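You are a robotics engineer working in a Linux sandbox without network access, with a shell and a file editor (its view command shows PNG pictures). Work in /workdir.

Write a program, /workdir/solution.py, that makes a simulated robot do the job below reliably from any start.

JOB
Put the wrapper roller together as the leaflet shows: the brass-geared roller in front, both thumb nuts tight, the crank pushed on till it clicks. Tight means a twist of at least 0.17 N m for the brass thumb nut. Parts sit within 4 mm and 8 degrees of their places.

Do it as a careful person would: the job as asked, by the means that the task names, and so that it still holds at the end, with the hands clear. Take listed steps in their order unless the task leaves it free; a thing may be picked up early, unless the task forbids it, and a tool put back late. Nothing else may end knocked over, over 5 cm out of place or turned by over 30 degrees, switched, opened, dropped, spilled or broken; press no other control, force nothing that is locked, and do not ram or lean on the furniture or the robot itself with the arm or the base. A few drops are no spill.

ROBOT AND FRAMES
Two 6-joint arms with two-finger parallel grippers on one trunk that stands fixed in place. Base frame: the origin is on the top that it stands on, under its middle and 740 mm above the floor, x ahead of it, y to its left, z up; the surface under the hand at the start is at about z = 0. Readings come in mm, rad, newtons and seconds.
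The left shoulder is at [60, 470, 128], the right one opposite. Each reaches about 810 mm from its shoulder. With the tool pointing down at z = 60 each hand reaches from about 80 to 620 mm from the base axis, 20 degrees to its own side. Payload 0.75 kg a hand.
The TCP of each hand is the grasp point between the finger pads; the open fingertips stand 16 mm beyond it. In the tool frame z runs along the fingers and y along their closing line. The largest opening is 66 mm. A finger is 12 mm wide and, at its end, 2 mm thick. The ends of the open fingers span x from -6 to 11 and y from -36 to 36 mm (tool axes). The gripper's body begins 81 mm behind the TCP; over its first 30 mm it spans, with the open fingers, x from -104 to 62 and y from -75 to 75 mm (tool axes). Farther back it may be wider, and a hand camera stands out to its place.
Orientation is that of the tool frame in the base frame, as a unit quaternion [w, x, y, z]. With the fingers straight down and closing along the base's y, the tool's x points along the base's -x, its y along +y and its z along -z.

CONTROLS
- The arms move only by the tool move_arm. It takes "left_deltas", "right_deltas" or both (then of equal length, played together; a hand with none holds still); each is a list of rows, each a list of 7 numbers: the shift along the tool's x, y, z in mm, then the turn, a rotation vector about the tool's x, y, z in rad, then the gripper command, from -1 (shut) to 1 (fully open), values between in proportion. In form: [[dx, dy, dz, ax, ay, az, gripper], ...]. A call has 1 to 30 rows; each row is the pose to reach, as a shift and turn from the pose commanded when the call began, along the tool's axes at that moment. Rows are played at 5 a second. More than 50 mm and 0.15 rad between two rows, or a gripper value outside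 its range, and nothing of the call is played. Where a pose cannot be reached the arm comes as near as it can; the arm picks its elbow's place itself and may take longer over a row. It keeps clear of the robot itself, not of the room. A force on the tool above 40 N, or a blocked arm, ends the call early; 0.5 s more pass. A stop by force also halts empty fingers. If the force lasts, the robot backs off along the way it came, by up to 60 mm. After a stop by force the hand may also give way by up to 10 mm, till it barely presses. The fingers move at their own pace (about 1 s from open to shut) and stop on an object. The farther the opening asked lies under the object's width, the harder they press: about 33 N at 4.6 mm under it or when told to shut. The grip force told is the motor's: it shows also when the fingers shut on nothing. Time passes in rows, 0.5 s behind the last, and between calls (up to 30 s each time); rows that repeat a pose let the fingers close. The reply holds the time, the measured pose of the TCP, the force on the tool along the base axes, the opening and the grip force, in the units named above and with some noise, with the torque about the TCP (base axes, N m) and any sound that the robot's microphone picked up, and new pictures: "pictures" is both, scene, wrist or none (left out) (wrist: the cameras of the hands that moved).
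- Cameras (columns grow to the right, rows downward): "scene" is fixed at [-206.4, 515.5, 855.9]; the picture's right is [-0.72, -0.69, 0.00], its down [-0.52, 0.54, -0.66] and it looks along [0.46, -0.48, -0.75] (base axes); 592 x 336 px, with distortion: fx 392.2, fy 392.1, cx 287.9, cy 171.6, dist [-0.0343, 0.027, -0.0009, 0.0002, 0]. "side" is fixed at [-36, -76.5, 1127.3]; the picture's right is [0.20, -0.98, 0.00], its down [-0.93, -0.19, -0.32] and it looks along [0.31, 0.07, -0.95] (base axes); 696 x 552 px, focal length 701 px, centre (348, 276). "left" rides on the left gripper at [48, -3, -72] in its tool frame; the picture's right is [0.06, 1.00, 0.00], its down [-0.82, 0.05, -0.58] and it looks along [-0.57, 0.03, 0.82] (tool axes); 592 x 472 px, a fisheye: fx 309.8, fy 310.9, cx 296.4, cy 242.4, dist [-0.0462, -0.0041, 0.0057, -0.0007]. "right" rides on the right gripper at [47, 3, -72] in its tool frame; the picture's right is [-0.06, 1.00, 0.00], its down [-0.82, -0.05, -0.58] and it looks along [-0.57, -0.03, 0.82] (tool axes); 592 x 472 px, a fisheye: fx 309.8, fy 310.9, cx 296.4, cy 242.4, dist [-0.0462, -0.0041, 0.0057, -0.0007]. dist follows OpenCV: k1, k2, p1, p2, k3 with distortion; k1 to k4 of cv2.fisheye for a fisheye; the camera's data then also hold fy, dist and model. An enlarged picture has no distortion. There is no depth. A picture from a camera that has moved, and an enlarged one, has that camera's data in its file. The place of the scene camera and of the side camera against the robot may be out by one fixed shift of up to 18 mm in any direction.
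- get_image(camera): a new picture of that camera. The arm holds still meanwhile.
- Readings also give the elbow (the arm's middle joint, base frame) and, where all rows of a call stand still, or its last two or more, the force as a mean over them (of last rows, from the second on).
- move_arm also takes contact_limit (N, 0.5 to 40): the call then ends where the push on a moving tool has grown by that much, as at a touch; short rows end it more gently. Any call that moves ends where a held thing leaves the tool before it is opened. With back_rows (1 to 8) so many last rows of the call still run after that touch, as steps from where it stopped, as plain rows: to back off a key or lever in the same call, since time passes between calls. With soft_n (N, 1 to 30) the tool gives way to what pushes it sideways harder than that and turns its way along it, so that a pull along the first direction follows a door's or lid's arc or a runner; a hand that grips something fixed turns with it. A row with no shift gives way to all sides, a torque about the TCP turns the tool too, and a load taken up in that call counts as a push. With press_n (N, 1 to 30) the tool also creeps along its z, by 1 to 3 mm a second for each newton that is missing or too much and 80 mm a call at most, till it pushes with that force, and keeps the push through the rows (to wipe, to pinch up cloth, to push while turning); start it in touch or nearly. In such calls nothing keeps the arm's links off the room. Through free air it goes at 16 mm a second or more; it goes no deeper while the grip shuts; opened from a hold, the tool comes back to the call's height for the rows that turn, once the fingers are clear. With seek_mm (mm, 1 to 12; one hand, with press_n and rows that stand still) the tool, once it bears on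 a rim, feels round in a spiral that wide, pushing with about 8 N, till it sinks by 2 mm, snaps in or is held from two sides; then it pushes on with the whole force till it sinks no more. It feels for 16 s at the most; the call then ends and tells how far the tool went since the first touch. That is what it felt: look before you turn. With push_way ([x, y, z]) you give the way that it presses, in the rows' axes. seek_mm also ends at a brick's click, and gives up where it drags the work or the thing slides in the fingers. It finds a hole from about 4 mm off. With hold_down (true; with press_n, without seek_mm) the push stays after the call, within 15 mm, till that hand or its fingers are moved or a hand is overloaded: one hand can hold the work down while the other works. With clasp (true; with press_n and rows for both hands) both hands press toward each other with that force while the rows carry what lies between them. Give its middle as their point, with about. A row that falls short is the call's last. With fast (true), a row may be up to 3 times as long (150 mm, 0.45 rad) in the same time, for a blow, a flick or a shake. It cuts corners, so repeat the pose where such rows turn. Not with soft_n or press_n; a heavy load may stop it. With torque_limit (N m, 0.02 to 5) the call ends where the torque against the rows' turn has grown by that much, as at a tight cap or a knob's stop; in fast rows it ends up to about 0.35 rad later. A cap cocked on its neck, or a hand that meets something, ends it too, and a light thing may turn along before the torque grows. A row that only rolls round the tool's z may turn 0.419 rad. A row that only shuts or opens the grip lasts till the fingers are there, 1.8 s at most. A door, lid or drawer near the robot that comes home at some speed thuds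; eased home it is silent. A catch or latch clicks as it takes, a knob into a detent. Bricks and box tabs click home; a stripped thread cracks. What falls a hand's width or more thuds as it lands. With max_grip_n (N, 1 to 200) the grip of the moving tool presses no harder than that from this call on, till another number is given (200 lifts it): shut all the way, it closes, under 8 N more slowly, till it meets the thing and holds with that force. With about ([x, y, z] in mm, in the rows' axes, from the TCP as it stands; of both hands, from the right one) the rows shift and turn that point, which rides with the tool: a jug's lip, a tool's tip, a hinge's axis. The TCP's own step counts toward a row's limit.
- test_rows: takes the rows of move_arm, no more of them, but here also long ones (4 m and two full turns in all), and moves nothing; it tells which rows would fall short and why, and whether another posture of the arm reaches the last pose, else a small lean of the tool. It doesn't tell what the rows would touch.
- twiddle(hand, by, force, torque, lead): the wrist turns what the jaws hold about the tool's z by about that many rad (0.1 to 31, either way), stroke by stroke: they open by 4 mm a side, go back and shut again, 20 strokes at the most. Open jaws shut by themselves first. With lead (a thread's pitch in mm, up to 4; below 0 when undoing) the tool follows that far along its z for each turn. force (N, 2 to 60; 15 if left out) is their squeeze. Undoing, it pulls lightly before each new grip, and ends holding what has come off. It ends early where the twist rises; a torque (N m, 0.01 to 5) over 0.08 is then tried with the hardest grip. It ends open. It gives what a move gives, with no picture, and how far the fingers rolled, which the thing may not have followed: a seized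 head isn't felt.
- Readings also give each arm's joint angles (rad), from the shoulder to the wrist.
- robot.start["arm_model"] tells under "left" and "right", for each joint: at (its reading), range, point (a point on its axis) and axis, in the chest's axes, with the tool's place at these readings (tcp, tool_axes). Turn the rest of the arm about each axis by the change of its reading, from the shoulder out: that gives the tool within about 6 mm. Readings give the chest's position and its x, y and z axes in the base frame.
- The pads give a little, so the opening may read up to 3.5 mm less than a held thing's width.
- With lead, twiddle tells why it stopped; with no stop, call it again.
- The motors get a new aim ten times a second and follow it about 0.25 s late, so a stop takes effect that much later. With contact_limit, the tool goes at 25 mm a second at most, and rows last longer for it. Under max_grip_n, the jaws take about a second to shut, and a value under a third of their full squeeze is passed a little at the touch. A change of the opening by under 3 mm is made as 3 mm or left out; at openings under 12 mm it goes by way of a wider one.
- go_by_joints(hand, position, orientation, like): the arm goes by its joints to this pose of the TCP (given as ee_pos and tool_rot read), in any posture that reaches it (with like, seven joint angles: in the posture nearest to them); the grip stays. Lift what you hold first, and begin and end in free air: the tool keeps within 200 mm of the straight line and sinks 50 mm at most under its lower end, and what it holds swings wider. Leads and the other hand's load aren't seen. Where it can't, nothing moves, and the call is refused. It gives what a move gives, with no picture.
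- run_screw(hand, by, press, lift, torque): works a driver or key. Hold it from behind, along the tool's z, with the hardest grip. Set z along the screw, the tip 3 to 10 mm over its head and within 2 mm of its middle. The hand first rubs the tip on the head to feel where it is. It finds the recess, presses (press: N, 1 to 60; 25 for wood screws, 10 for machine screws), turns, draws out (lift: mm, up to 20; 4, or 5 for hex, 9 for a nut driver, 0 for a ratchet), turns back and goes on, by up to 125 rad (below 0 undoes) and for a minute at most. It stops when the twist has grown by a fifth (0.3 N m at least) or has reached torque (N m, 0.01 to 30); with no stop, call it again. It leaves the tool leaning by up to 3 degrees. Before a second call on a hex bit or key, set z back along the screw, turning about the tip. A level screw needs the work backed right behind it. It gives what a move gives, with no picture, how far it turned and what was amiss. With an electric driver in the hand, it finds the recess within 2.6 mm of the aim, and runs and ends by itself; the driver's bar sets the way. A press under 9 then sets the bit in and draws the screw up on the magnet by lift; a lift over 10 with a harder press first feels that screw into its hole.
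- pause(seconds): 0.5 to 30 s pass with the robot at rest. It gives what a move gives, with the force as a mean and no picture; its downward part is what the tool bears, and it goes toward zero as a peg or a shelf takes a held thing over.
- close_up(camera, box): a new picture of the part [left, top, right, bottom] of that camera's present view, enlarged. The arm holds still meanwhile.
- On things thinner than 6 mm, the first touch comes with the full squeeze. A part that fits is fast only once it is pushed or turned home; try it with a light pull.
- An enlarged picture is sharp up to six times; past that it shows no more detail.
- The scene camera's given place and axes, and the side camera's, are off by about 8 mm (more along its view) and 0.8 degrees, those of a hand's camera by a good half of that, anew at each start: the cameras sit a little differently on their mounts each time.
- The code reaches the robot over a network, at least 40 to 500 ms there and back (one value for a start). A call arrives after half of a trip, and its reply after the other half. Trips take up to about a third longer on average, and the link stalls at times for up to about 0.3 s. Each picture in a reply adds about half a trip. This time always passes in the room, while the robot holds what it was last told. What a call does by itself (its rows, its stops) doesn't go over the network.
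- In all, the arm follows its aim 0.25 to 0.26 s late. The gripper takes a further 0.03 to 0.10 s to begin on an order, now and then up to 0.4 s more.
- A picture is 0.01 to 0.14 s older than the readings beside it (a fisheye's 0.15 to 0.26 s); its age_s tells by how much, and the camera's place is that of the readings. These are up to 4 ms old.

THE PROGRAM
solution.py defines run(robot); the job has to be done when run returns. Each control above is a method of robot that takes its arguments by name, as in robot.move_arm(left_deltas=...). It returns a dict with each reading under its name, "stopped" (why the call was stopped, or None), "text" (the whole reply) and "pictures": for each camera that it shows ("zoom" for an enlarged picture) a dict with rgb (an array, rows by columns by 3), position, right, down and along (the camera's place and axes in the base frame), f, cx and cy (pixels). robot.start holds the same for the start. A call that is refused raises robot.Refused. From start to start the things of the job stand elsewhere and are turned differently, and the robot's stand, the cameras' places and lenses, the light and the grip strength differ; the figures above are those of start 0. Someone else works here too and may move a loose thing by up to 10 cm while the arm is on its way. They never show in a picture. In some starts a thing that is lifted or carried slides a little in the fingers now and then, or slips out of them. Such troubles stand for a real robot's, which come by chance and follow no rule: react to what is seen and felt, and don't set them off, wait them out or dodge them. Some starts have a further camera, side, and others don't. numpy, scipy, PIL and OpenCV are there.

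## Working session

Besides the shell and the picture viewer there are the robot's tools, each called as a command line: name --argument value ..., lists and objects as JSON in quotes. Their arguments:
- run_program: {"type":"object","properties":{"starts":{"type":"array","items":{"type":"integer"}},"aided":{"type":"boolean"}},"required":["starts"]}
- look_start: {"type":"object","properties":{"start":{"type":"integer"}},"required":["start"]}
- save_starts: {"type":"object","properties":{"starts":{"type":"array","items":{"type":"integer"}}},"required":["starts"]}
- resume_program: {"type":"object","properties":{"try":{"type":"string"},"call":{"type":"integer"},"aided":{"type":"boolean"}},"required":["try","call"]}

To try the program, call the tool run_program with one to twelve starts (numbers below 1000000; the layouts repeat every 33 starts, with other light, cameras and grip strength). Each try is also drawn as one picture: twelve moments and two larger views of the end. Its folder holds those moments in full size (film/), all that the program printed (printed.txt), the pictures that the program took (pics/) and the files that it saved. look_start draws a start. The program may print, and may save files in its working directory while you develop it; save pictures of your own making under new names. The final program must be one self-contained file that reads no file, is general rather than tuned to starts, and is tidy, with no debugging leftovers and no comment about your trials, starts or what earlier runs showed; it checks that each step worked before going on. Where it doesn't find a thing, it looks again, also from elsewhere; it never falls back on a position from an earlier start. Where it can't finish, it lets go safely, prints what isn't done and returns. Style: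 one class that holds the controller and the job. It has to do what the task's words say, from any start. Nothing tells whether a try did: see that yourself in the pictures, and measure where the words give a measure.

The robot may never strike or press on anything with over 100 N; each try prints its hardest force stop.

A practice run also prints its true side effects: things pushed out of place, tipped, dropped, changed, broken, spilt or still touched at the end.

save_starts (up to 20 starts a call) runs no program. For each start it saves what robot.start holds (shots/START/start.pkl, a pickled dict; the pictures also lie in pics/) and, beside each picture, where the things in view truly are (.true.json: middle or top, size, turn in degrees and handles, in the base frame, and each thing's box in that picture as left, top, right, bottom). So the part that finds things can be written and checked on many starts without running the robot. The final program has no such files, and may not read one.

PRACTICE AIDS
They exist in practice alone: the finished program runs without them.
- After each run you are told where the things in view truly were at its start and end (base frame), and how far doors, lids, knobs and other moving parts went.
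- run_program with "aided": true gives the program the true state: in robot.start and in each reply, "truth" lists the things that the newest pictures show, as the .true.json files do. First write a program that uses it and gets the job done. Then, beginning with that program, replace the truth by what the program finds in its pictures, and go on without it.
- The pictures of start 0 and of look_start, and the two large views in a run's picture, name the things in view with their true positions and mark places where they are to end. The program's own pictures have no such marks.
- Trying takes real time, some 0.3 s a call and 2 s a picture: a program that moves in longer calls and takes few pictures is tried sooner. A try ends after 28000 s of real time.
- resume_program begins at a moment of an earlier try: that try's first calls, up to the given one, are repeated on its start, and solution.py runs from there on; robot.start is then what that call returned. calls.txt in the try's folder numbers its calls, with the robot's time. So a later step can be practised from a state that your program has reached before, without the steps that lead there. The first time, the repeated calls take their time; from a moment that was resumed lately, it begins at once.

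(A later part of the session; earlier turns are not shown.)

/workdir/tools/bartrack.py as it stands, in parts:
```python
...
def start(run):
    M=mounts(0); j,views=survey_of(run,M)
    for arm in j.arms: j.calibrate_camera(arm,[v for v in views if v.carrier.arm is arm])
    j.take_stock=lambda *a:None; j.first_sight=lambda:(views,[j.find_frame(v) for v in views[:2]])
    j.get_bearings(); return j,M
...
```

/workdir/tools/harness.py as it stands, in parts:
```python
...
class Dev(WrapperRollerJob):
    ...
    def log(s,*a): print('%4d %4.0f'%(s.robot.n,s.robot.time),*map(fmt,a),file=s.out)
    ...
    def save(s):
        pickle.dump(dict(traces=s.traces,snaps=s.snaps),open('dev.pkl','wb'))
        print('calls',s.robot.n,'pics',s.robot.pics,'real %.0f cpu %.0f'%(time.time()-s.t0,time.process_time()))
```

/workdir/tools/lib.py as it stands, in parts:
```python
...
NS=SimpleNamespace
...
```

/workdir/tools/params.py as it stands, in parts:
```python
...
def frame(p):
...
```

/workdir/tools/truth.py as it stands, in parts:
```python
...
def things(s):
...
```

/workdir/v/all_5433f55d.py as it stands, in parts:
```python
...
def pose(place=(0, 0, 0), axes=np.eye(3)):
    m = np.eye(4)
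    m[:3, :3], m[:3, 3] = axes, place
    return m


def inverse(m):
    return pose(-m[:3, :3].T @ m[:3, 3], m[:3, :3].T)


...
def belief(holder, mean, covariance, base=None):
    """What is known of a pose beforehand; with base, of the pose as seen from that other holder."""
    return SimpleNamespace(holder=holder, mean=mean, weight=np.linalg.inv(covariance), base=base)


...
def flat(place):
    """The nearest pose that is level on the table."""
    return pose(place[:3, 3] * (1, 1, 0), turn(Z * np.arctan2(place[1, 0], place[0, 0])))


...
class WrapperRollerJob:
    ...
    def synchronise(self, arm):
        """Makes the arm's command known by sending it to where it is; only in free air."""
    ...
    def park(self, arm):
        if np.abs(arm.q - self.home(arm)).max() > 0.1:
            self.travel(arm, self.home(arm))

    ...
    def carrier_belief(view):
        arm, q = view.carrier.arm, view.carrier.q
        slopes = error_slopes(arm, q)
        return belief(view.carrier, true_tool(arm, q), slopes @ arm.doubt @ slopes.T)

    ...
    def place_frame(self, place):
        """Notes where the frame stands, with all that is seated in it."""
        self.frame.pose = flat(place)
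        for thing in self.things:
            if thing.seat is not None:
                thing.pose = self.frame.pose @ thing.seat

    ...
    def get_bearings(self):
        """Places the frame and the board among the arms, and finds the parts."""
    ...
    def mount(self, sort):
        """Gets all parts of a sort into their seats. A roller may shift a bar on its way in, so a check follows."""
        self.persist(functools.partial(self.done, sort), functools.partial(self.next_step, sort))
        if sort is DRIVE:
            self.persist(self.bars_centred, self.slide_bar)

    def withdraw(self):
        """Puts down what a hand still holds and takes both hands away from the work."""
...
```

resume_program --try "063_start470" --call 866

```text
start 470: the program ran to its end; ended at 1490 s after 80 calls; force stops 0; side effects: none; picture: runs/068_start470/film.png
truly, at the start (base frame, mm): steel flour pan middle [216.0, 292.0, 18.0], turned -172.0 degrees; white wiper bar middle [465.0, -340.0, 23.0], turned -90.0 degrees; drive roller middle [440.0, 231.0, 25.0], turned 0.0 degrees; blue bearing block middle [139.0, -155.0, 15.0], turned 73.0 degrees; white wiper bar middle [420.0, -340.0, 23.0], turned -90.0 degrees; idler roller middle [370.0, 242.0, 25.0], turned 0.0 degrees; blue bearing block middle [128.0, -232.0, 15.0], turned 129.0 degrees; yellow hopper middle [212.0, -401.0, 30.0], turned -68.0 degrees; grey gear guard middle [325.0, -245.0, 58.0], turned -90.0 degrees; brass thumb nut middle [225.0, -135.0, 17.0], turned -90.0 degrees; brass thumb nut middle [225.0, -205.0, 17.0], turned -90.0 degrees; crank middle [350.0, -367.0, 19.0], turned 0.0 degrees; red roller frame middle [365.0, -36.0, 77.0], turned -90.0 degrees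; green drying board middle [335.0, -50.0, 11.0], turned -90.0 degrees; delivery label middle [245.0, -700.0, 75.0], turned -90.0 degrees; label feeder middle [271.0, -700.0, 38.0], turned -90.0 degrees
truly, at the end (base frame, mm): steel flour pan middle [364.0, -50.0, 31.0], turned 90.0 degrees; white wiper bar middle [403.0, -50.0, 105.0], turned -90.0 degrees; drive roller middle [349.0, -54.0, 98.0], turned 0.0 degrees; blue bearing block middle [365.0, -141.0, 119.0], turned -90.0 degrees; white wiper bar middle [327.0, -51.0, 105.0], turned -90.0 degrees; idler roller middle [381.0, -43.0, 98.0], turned 180.0 degrees; blue bearing block middle [230.0, 51.0, 23.0], turned -30.0 degrees; yellow hopper middle [212.0, -401.0, 30.0], turned -68.0 degrees; grey gear guard middle [325.0, -245.0, 58.0], turned -90.0 degrees; brass thumb nut middle [225.0, -135.0, 17.0], turned -90.0 degrees; brass thumb nut middle [225.0, -205.0, 17.0], turned -90.0 degrees; crank middle [350.0, -368.0, 19.0], turned 0.0 degrees; delivery label middle [245.0, -700.0, 75.0], turned -90.0 degrees; label feeder middle [271.0, -700.0, 38.0], turned -90.0 degrees; prawn dumpling pack middle [75.0, -715.0, 20.0], turned -87.0 degrees
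Traceback (most recent call last):
  File "solution.py", line 14, in run
    s.get_bearings()
    ~~~~~~~~~~~~~~^^
  File "/workdir/v/all_5433f55d.py", line 1423, in get_bearings
    views, sightings = self.first_sight()
                       ~~~~~~~~~~~~~~~~^^
  File "/workdir/v/all_5433f55d.py", line 1419, in first_sight
    raise LookupError('the frame was not found')
LookupError: the frame was not found

calls 80 pics 24 real 111 cpu 15
```

```bash
cd /workdir && grep -n "frame\|mount" runs/068_start470/log.txt | sort -k4,4 | awk '{print $0}' | grep frame | sort -k5,5nr | head -8 | cut -c1-150; grep mount runs/068_start470/log.txt | cut -c1-150; sed -n 1,60p tools/harness.py
```

```text
66:  53 1439   frame 0.62 167 [362.8 -43.3 -2.0 0.0 -0.0 176.8]
13:  27 1397   frame 0.60 115 [370.2 -37.5 -2.0 0.0 -0.0 0.0]
19:  27 1397   frame 0.60 115 [352.3 -54.3 -2.0 -0.0 -0.0 -3.2]
23:  27 1397   frame 0.60 115 [365.0 -57.8 -2.0 -0.0 -0.0 -0.6]
3:  27 1397   frame 0.60 115 [367.6 -47.7 -2.0 -0.0 -0.0 -0.3]
86:  53 1439   frame 0.59 181 [361.9 -26.9 -2.0 -0.0 -0.0 178.4]
65:  53 1439   frame 0.58 169 [362.0 -46.1 -2.0 0.0 -0.0 -1.3]
81:  53 1439   frame 0.58 169 [361.5 -57.5 -2.0 -0.0 -0.0 -0.6]
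  27 1397 mount left [2.9 -1.6 1.5 0.0 -0.1 0.2] [0.93 0.92 0.92 0.84 0.86 0.94 0.94 0.96]
  27 1397 mount right [4.3 2.6 -0.4 0.1 0.1 -0.0] [0.87 0.96 0.92 0.84 0.92 0.97 0.92 0.94]
  53 1439 mount left [0.2 -0.1 0.0 -0.0 -0.1 0.0] [0.97 0.95 0.94 0.97 0.97 0.90 0.87 0.96]
  53 1439 mount right [0.1 0.0 0.0 0.0 -0.1 0.0] [0.94 0.90 0.96 0.97 0.97 0.97 0.97 0.97]
  79 1483 mount left [0.1 -0.0 -0.0 -0.0 -0.1 -0.0] [0.95 0.97 0.93 0.83 0.96 0.97 0.97 0.97]
  79 1483 mount right [-0.1 -0.0 -0.0 -0.0 0.0 -0.0] [0.96 0.95 0.82 0.93 0.97 0.97 0.97 0.91]
"""dev harness: logs, checkpoints"""
import sys,time,pickle,traceback
sys.path.insert(0,'/workdir/tools')
import lib
from lib import *
def fmt(a):
    if isinstance(a,(float,np.floating)): return '%.2f'%a
    if isinstance(a,np.ndarray) and a.shape==(6,): return '['+' '.join('%.1f'%x for x in a*[1,1,1,57.3,57.3,57.3])+']'
    if isinstance(a,np.ndarray) and a.shape==(4,4): return fmt(twist_of(a))
    if isinstance(a,(list,tuple,np.ndarray)): return '['+' '.join(fmt(x) for x in a)+']'
    return str(a)
class Spy:
    def __init__(s,robot): s.r=robot; s.n=0; s.pics=0; s.truth=robot.start.get('truth'); s.start=robot.start; s.Refused=robot.Refused; s.time=0; s.last=None
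    def __getattr__(s,name):
        f=getattr(s.r,name)
        def call(**kw):
            s.n+=1; r=f(**kw); s.time=r.get('time_s',s.time); s.last=r
            if r.get('pictures'): s.pics+=1
            odd=[l for l in r.get('text','').split('\n') if l.split(':')[0] not in s.start and not any(w in l for w in ('stops so far','mean force','joints allow','stopped in row'))]
            keys=[(k,r[k]) for k in r if k not in s.start and not any(w in k for w in ('stops so far','mean force','joints allow','stopped in row'))]
            if (odd or keys) and name!='get_image': print('%4d %4.0f'%(s.n,s.time),'ODD',name,odd,keys,file=s.out)
            if r.get('truth'): s.truth=r['truth']
            return r
        return call
class Dev(WrapperRollerJob):
    def __init__(s,robot):
        s.out=open('log.txt','w',buffering=1); s.traces=[]; s.snaps=[]; s.t0=time.time()
        spy=Spy(robot); spy.out=s.out; super().__init__(spy)
    def log(s,*a): print('%4d %4.0f'%(s.robot.n,s.robot.time),*map(fmt,a),file=s.out)
    def trace(s,arm,learn): s.traces.append(dict(n=s.robot.n,hand=arm.hand,goal=arm.goal,q=arm.q,cmd=arm.command,learn=learn,sag=arm.sag,ways=arm.ways,held=arm.held.sort.name if arm.held else None,force=s.reply[arm.hand+'_ft_force']))
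    def keep(s,v):
        v.n=s.robot.n; cv2.imwrite('look%04d.png'%v.n,v.rgb[...,::-1])
    def snap(s,views,things,expected):
        th=[s.frame,s.board,*things]
        s.log('  study',' '.join('%s%d %s'%(v.carrier.arm.hand[0],v.n,fmt(twist_of(inverse(e)@v.carrier.pose))) for v,e in zip(views,expected)),' '.join('%s:%.2f/%d'%(t.sort.name[:5] if hasattr(t,'sort') else 'fb'[t is s.board],getattr(t,'support',0),getattr(t,'count',0)) for t in th))
        for view,e in zip(views,expected):
            p=s.other(view.carrier.arm)
            s.snaps.append(dict(n=view.n,view={k:v for k,v in vars(view).items() if k not in('rgb','soft','blinds','carrier','shows')},carrier=view.carrier.pose,q=view.carrier.q,gap=view.carrier.gap,hand=view.carrier.arm.hand,expected=e,partner=(p.hand,p.q,s.tool(p),p.gap),
            things=[(t.sort.name if hasattr(t,'sort') else 'board',t.pose) for t in th],screens=[(t.sort.name,t.pose) for t in s.things if not any(t is o for o in things)]))
    def true(s,name):
        """true place of things of that name, in the true frame's axes"""
        T=s.robot.truth or []; fr=[t for t in T if 'frame' in t['name']]
        if not fr: return None
        R=turn(Z*(fr[0]['yaw']+90)*DEG); o=np.array(fr[0]['centre'])-R@(0,14,77)
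        return ' '.join('T%s yaw %d tilt %d'%(np.round(R.T@(np.array(t['centre'])-o)).astype(int).tolist(),t['yaw'],t['tilt']) for t in T if name.split()[0] in t['name'].split())+' frame %s %d'%(fr[0]['centre'][:2],fr[0]['yaw'])
    def mark(s,name):
        s.log('MARK',name)
        def th(t): return dict(sort=t.sort.name,pose=t.pose,seat=t.seat,**{k:v for k,v in vars(t).items() if k in('tight','done','tries','origin','propped')})
        idx=lambda t:None if t is None else [k for k,o in enumerate(s.things) if o is t][0]
        st=dict(things=[th(t) for t in s.things],frame=s.frame.pose,fcov=s.frame.covariance,board=s.board.pose,arms=[{**vars(a),'held':idx(a.held),'view':NS(**{**vars(a.view),'soft':None,'blinds':(),'carrier':None})} for a in s.arms],n=s.robot.n,time=s.robot.time,name=name,clicked=s.clicked,last_place=s.last_place)
        pickle.dump(st,open('mark_%04d.pkl'%s.robot.n,'wb'))
    def resume(s):
        """restores the state saved at the moment robot.start is from"""
        st0=s.robot.start
        if st0['time_s']<1: return False
        for f in sorted(glob.glob('/workdir/runs/*/mark_*.pkl'))[::-1]:
            st=pickle.load(open(f,'rb'))
            if abs(st['time']-st0['time_s'])<0.6 and all(np.abs(a['read'][:3,3]-st0[a['hand']+'_ee_pos']).max()<1.5 for a in st['arms']): break
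        else: raise Exception('no mark for %s'%st0['time_s'])
        K={k.name:k for k in LEAFLET_ORDER}
```

View /workdir/runs/068_start470/film.png

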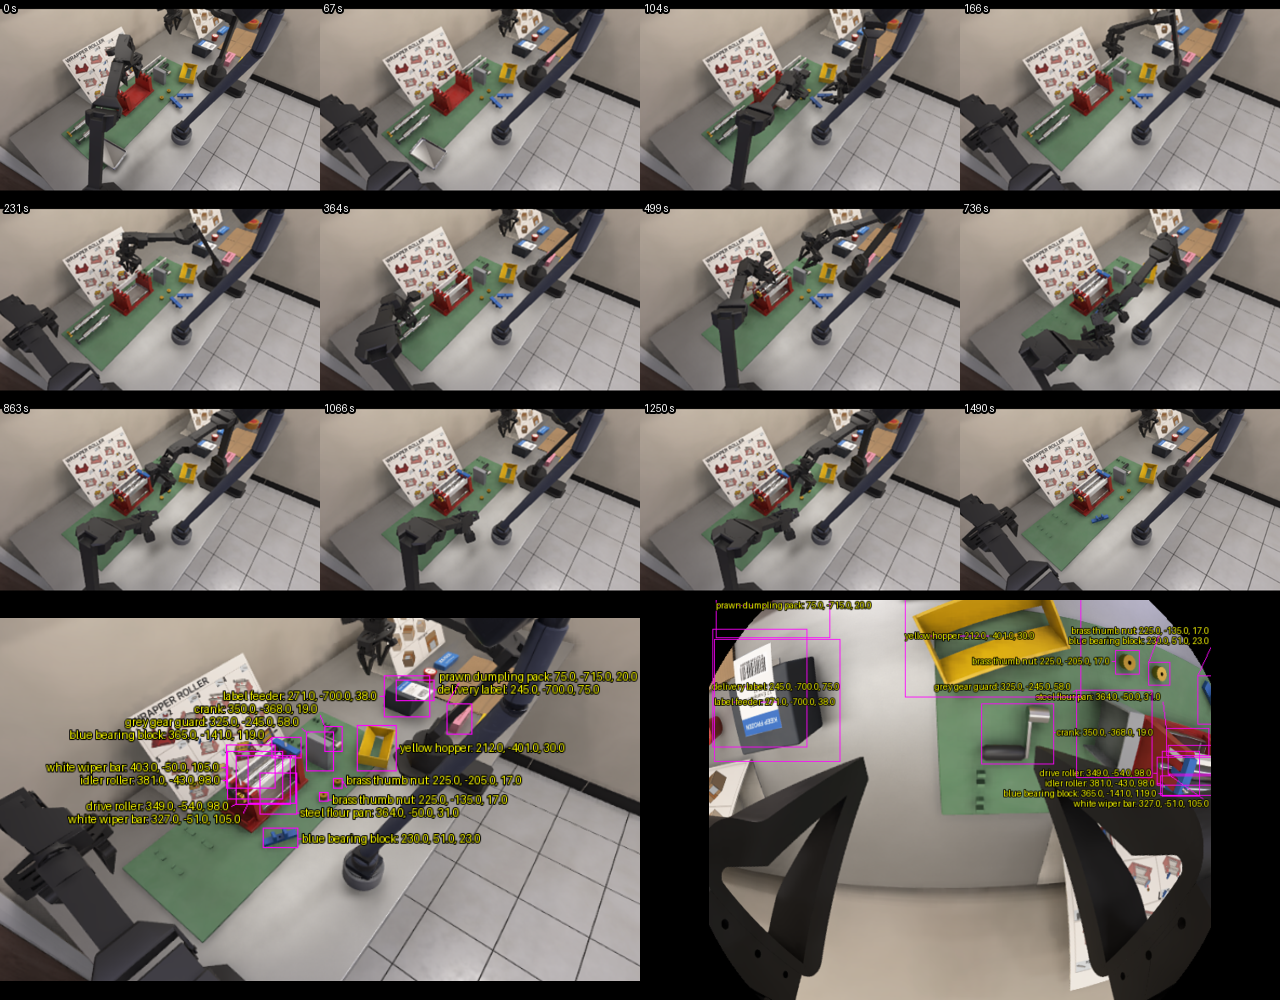

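```bash
cd /workdir && cat > tools/main_stuck.py <<'E'
import sys; sys.path.insert(0,'/workdir/tools')
from harness import *
def run(robot):
    s=Dev(robot); block=robot.start['time_s']>1000
    done=[(PAN,0),(BAR,0),(BAR,1),(IDLER,0)]+[(DRIVE,0),(BLOCK,1)]*block
    def find_frame(view):
        known=s.carrier_belief(view); found=[]
        for dx,dy in itertools.product((0,15,-15),repeat=2):
            place=pose((365+dx,-50+dy,0)); frame,view.carrier.pose=NS(form=FRAME,pose=place),known.mean
            for r in ((20,10),(5,3)):
                screens=[NS(form=so.form,pose=frame.pose@so.seats[k]) for so,k in done]
                fit([view],[frame],[known,belief(frame,place,FRAME_LOST)],r,screens)
            found.append((frame.support,flat(frame.pose),inverse(frame.pose)@view.carrier.pose))
            s.log('  frame',frame.support,frame.count,frame.pose)
        return max(found,key=lambda o:o[0])[1:]
    def seat_done():
        for sort,k in done: s.things.append(NS(sort=sort,form=sort.form,pose=s.frame.pose@sort.seats[k],seat=sort.seats[k],tight=False,propped=False))
    try:
        for arm in s.arms: s.synchronise(arm)
        for arm in s.arms: s.park(arm)
        if block: s.find_frame=find_frame
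        gauge,centre=s.set_gauge,s.centre_gauge
        def set_gauge(views,sightings): gauge(views,sightings); seat_done()
        def centre_gauge(): centre(); s.place_frame(s.frame.pose)
        s.set_gauge,s.centre_gauge=set_gauge,centre_gauge
        s.get_bearings()
        s.mount(BLOCK if block else DRIVE)
    except Exception: print(traceback.format_exc()[-600:])
    s.withdraw(); s.save()
E
cp tools/main_stuck.py solution.py
```

```text
(no output)
```

resume_program --try "063_start470" --call 866

```text
start 470: the program ran to its end; ended at 1559 s after 96 calls; force stops 0; side effects: none; picture: runs/069_start470/film.png
truly, at the start (base frame, mm): steel flour pan middle [216.0, 292.0, 18.0], turned -172.0 degrees; white wiper bar middle [465.0, -340.0, 23.0], turned -90.0 degrees; drive roller middle [440.0, 231.0, 25.0], turned 0.0 degrees; blue bearing block middle [139.0, -155.0, 15.0], turned 73.0 degrees; white wiper bar middle [420.0, -340.0, 23.0], turned -90.0 degrees; idler roller middle [370.0, 242.0, 25.0], turned 0.0 degrees; blue bearing block middle [128.0, -232.0, 15.0], turned 129.0 degrees; yellow hopper middle [212.0, -401.0, 30.0], turned -68.0 degrees; grey gear guard middle [325.0, -245.0, 58.0], turned -90.0 degrees; brass thumb nut middle [225.0, -135.0, 17.0], turned -90.0 degrees; brass thumb nut middle [225.0, -205.0, 17.0], turned -90.0 degrees; crank middle [350.0, -367.0, 19.0], turned 0.0 degrees; red roller frame middle [365.0, -36.0, 77.0], turned -90.0 degrees; green drying board middle [335.0, -50.0, 11.0], turned -90.0 degrees; delivery label middle [245.0, -700.0, 75.0], turned -90.0 degrees; label feeder middle [271.0, -700.0, 38.0], turned -90.0 degrees
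truly, at the end (base frame, mm): steel flour pan middle [364.0, -50.0, 31.0], turned 90.0 degrees; white wiper bar middle [403.0, -50.0, 105.0], turned -90.0 degrees; drive roller middle [350.0, -54.0, 98.0], turned 0.0 degrees; blue bearing block middle [365.0, -141.0, 119.0], turned -90.0 degrees; white wiper bar middle [327.0, -51.0, 105.0], turned -90.0 degrees; idler roller middle [381.0, -43.0, 98.0], turned 180.0 degrees; blue bearing block middle [365.0, 40.0, 119.0], turned -89.0 degrees; yellow hopper middle [212.0, -401.0, 30.0], turned -68.0 degrees; grey gear guard middle [325.0, -245.0, 58.0], turned -90.0 degrees; brass thumb nut middle [225.0, -135.0, 17.0], turned -90.0 degrees; brass thumb nut middle [225.0, -205.0, 17.0], turned -90.0 degrees; crank middle [350.0, -368.0, 19.0], turned 0.0 degrees; delivery label middle [245.0, -700.0, 75.0], turned -90.0 degrees; label feeder middle [271.0, -700.0, 38.0], turned -90.0 degrees; prawn dumpling pack middle [75.0, -715.0, 20.0], turned -87.0 degrees
calls 96 pics 18 real 225 cpu 31
```

```bash
cd /workdir && cp final_067.py solution.py; grep -n "PLAN\|DELIVER\|TROUBLE" runs/069_start470/log.txt | cut -c1-200; cat tools/unused.py | head -30; ls runs | sed 's/.*start//' | sort -n | uniq | tail -30 | tr '\n' ' '; cmp final_067.py solution.py && echo same
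```

```text
69:  27 1397 PLAN block [227.6 50.7 37.1 155.9 89.7 1.1] left 9.18 open 65 to [199.0 0.1 18.0 -52.3 90.9 -90.9] 0 55
78:  38 1434 DELIVER block left 4.19 to [199.0 0.1 18.0 -52.3 90.9 -90.9] 0 55
93:  58 1475 PLAN block [198.7 -1.1 17.5 -52.3 90.8 -91.2] left 4.06 open 34 to [365.1 39.1 104.4 0.0 0.0 179.8] 12 15
103:  70 1504 DELIVER block left 3.41 to [364.8 38.9 104.4 0.0 0.0 179.8] 12 15
import ast,sys,re,collections
src=open(sys.argv[1]).read(); t=ast.parse(src)
loads=collections.Counter(); 
for n in ast.walk(t):
    if isinstance(n,ast.Name) and isinstance(n.ctx,ast.Load): loads[n.id]+=1
    if isinstance(n,ast.Attribute) and isinstance(n.ctx,ast.Load): loads[n.attr]+=1
    if isinstance(n,ast.Constant) and isinstance(n.value,str) and n.value.isidentifier(): loads[n.value]+=1
for n in ast.walk(t):
    if isinstance(n,ast.FunctionDef):
        if not loads[n.name] and n.name not in('__init__',): print('unused def',n.name)
        st={x.id for x in ast.walk(n) if isinstance(x,ast.Name) and isinstance(x.ctx,ast.Store)}|{a.arg for a in n.args.args}
        ld={x.id for x in ast.walk(n) if isinstance(x,ast.Name) and isinstance(x.ctx,ast.Load)}
        if st-ld-{'_'}: print('unused local',n.name,st-ld-{'_'})
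    if isinstance(n,ast.Attribute) and isinstance(n.ctx,ast.Store) and not loads[n.attr]: print('unused attr',n.attr,n.lineno)
    if isinstance(n,ast.Call) and getattr(n.func,'id','') in('SimpleNamespace','dict'):
        for k in n.keywords:
            if k.arg and not loads[k.arg]: print('unused field',k.arg,n.lineno)
for n in t.body:
    if isinstance(n,ast.Assign):
        for x in ast.walk(n):
            if isinstance(x,ast.Name) and isinstance(x.ctx,ast.Store) and not loads[x.id]: print('unused global',x.id)
    if isinstance(n,(ast.Import,ast.ImportFrom)):
        for a in n.names:
            if not loads[a.asname or a.name]: print('unused import',a.name)
378 380 384 386 392 394 409 410 412 413 414 416 418 420 423 424 426 428 462 464 466 467 468 470 471 472 473 481 487 488 same
```

```bash
cd /workdir && python3 tools/unused.py solution.py; grep -n "open(\|pickle\|truth\|import " solution.py
```

```text
unused local reach {'self'}
unused local bodies {'self'}
unused local raised {'self'}
unused local calibrate_camera {'self'}
unused local access {'self'}
1:import functools
2:import itertools
3:from types import SimpleNamespace
5:import cv2
6:import numpy as np
7:from scipy.linalg import block_diag
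8:from scipy.optimize import linprog
9:from scipy.spatial import ConvexHull
10:from scipy.spatial.transform import Rotation
```

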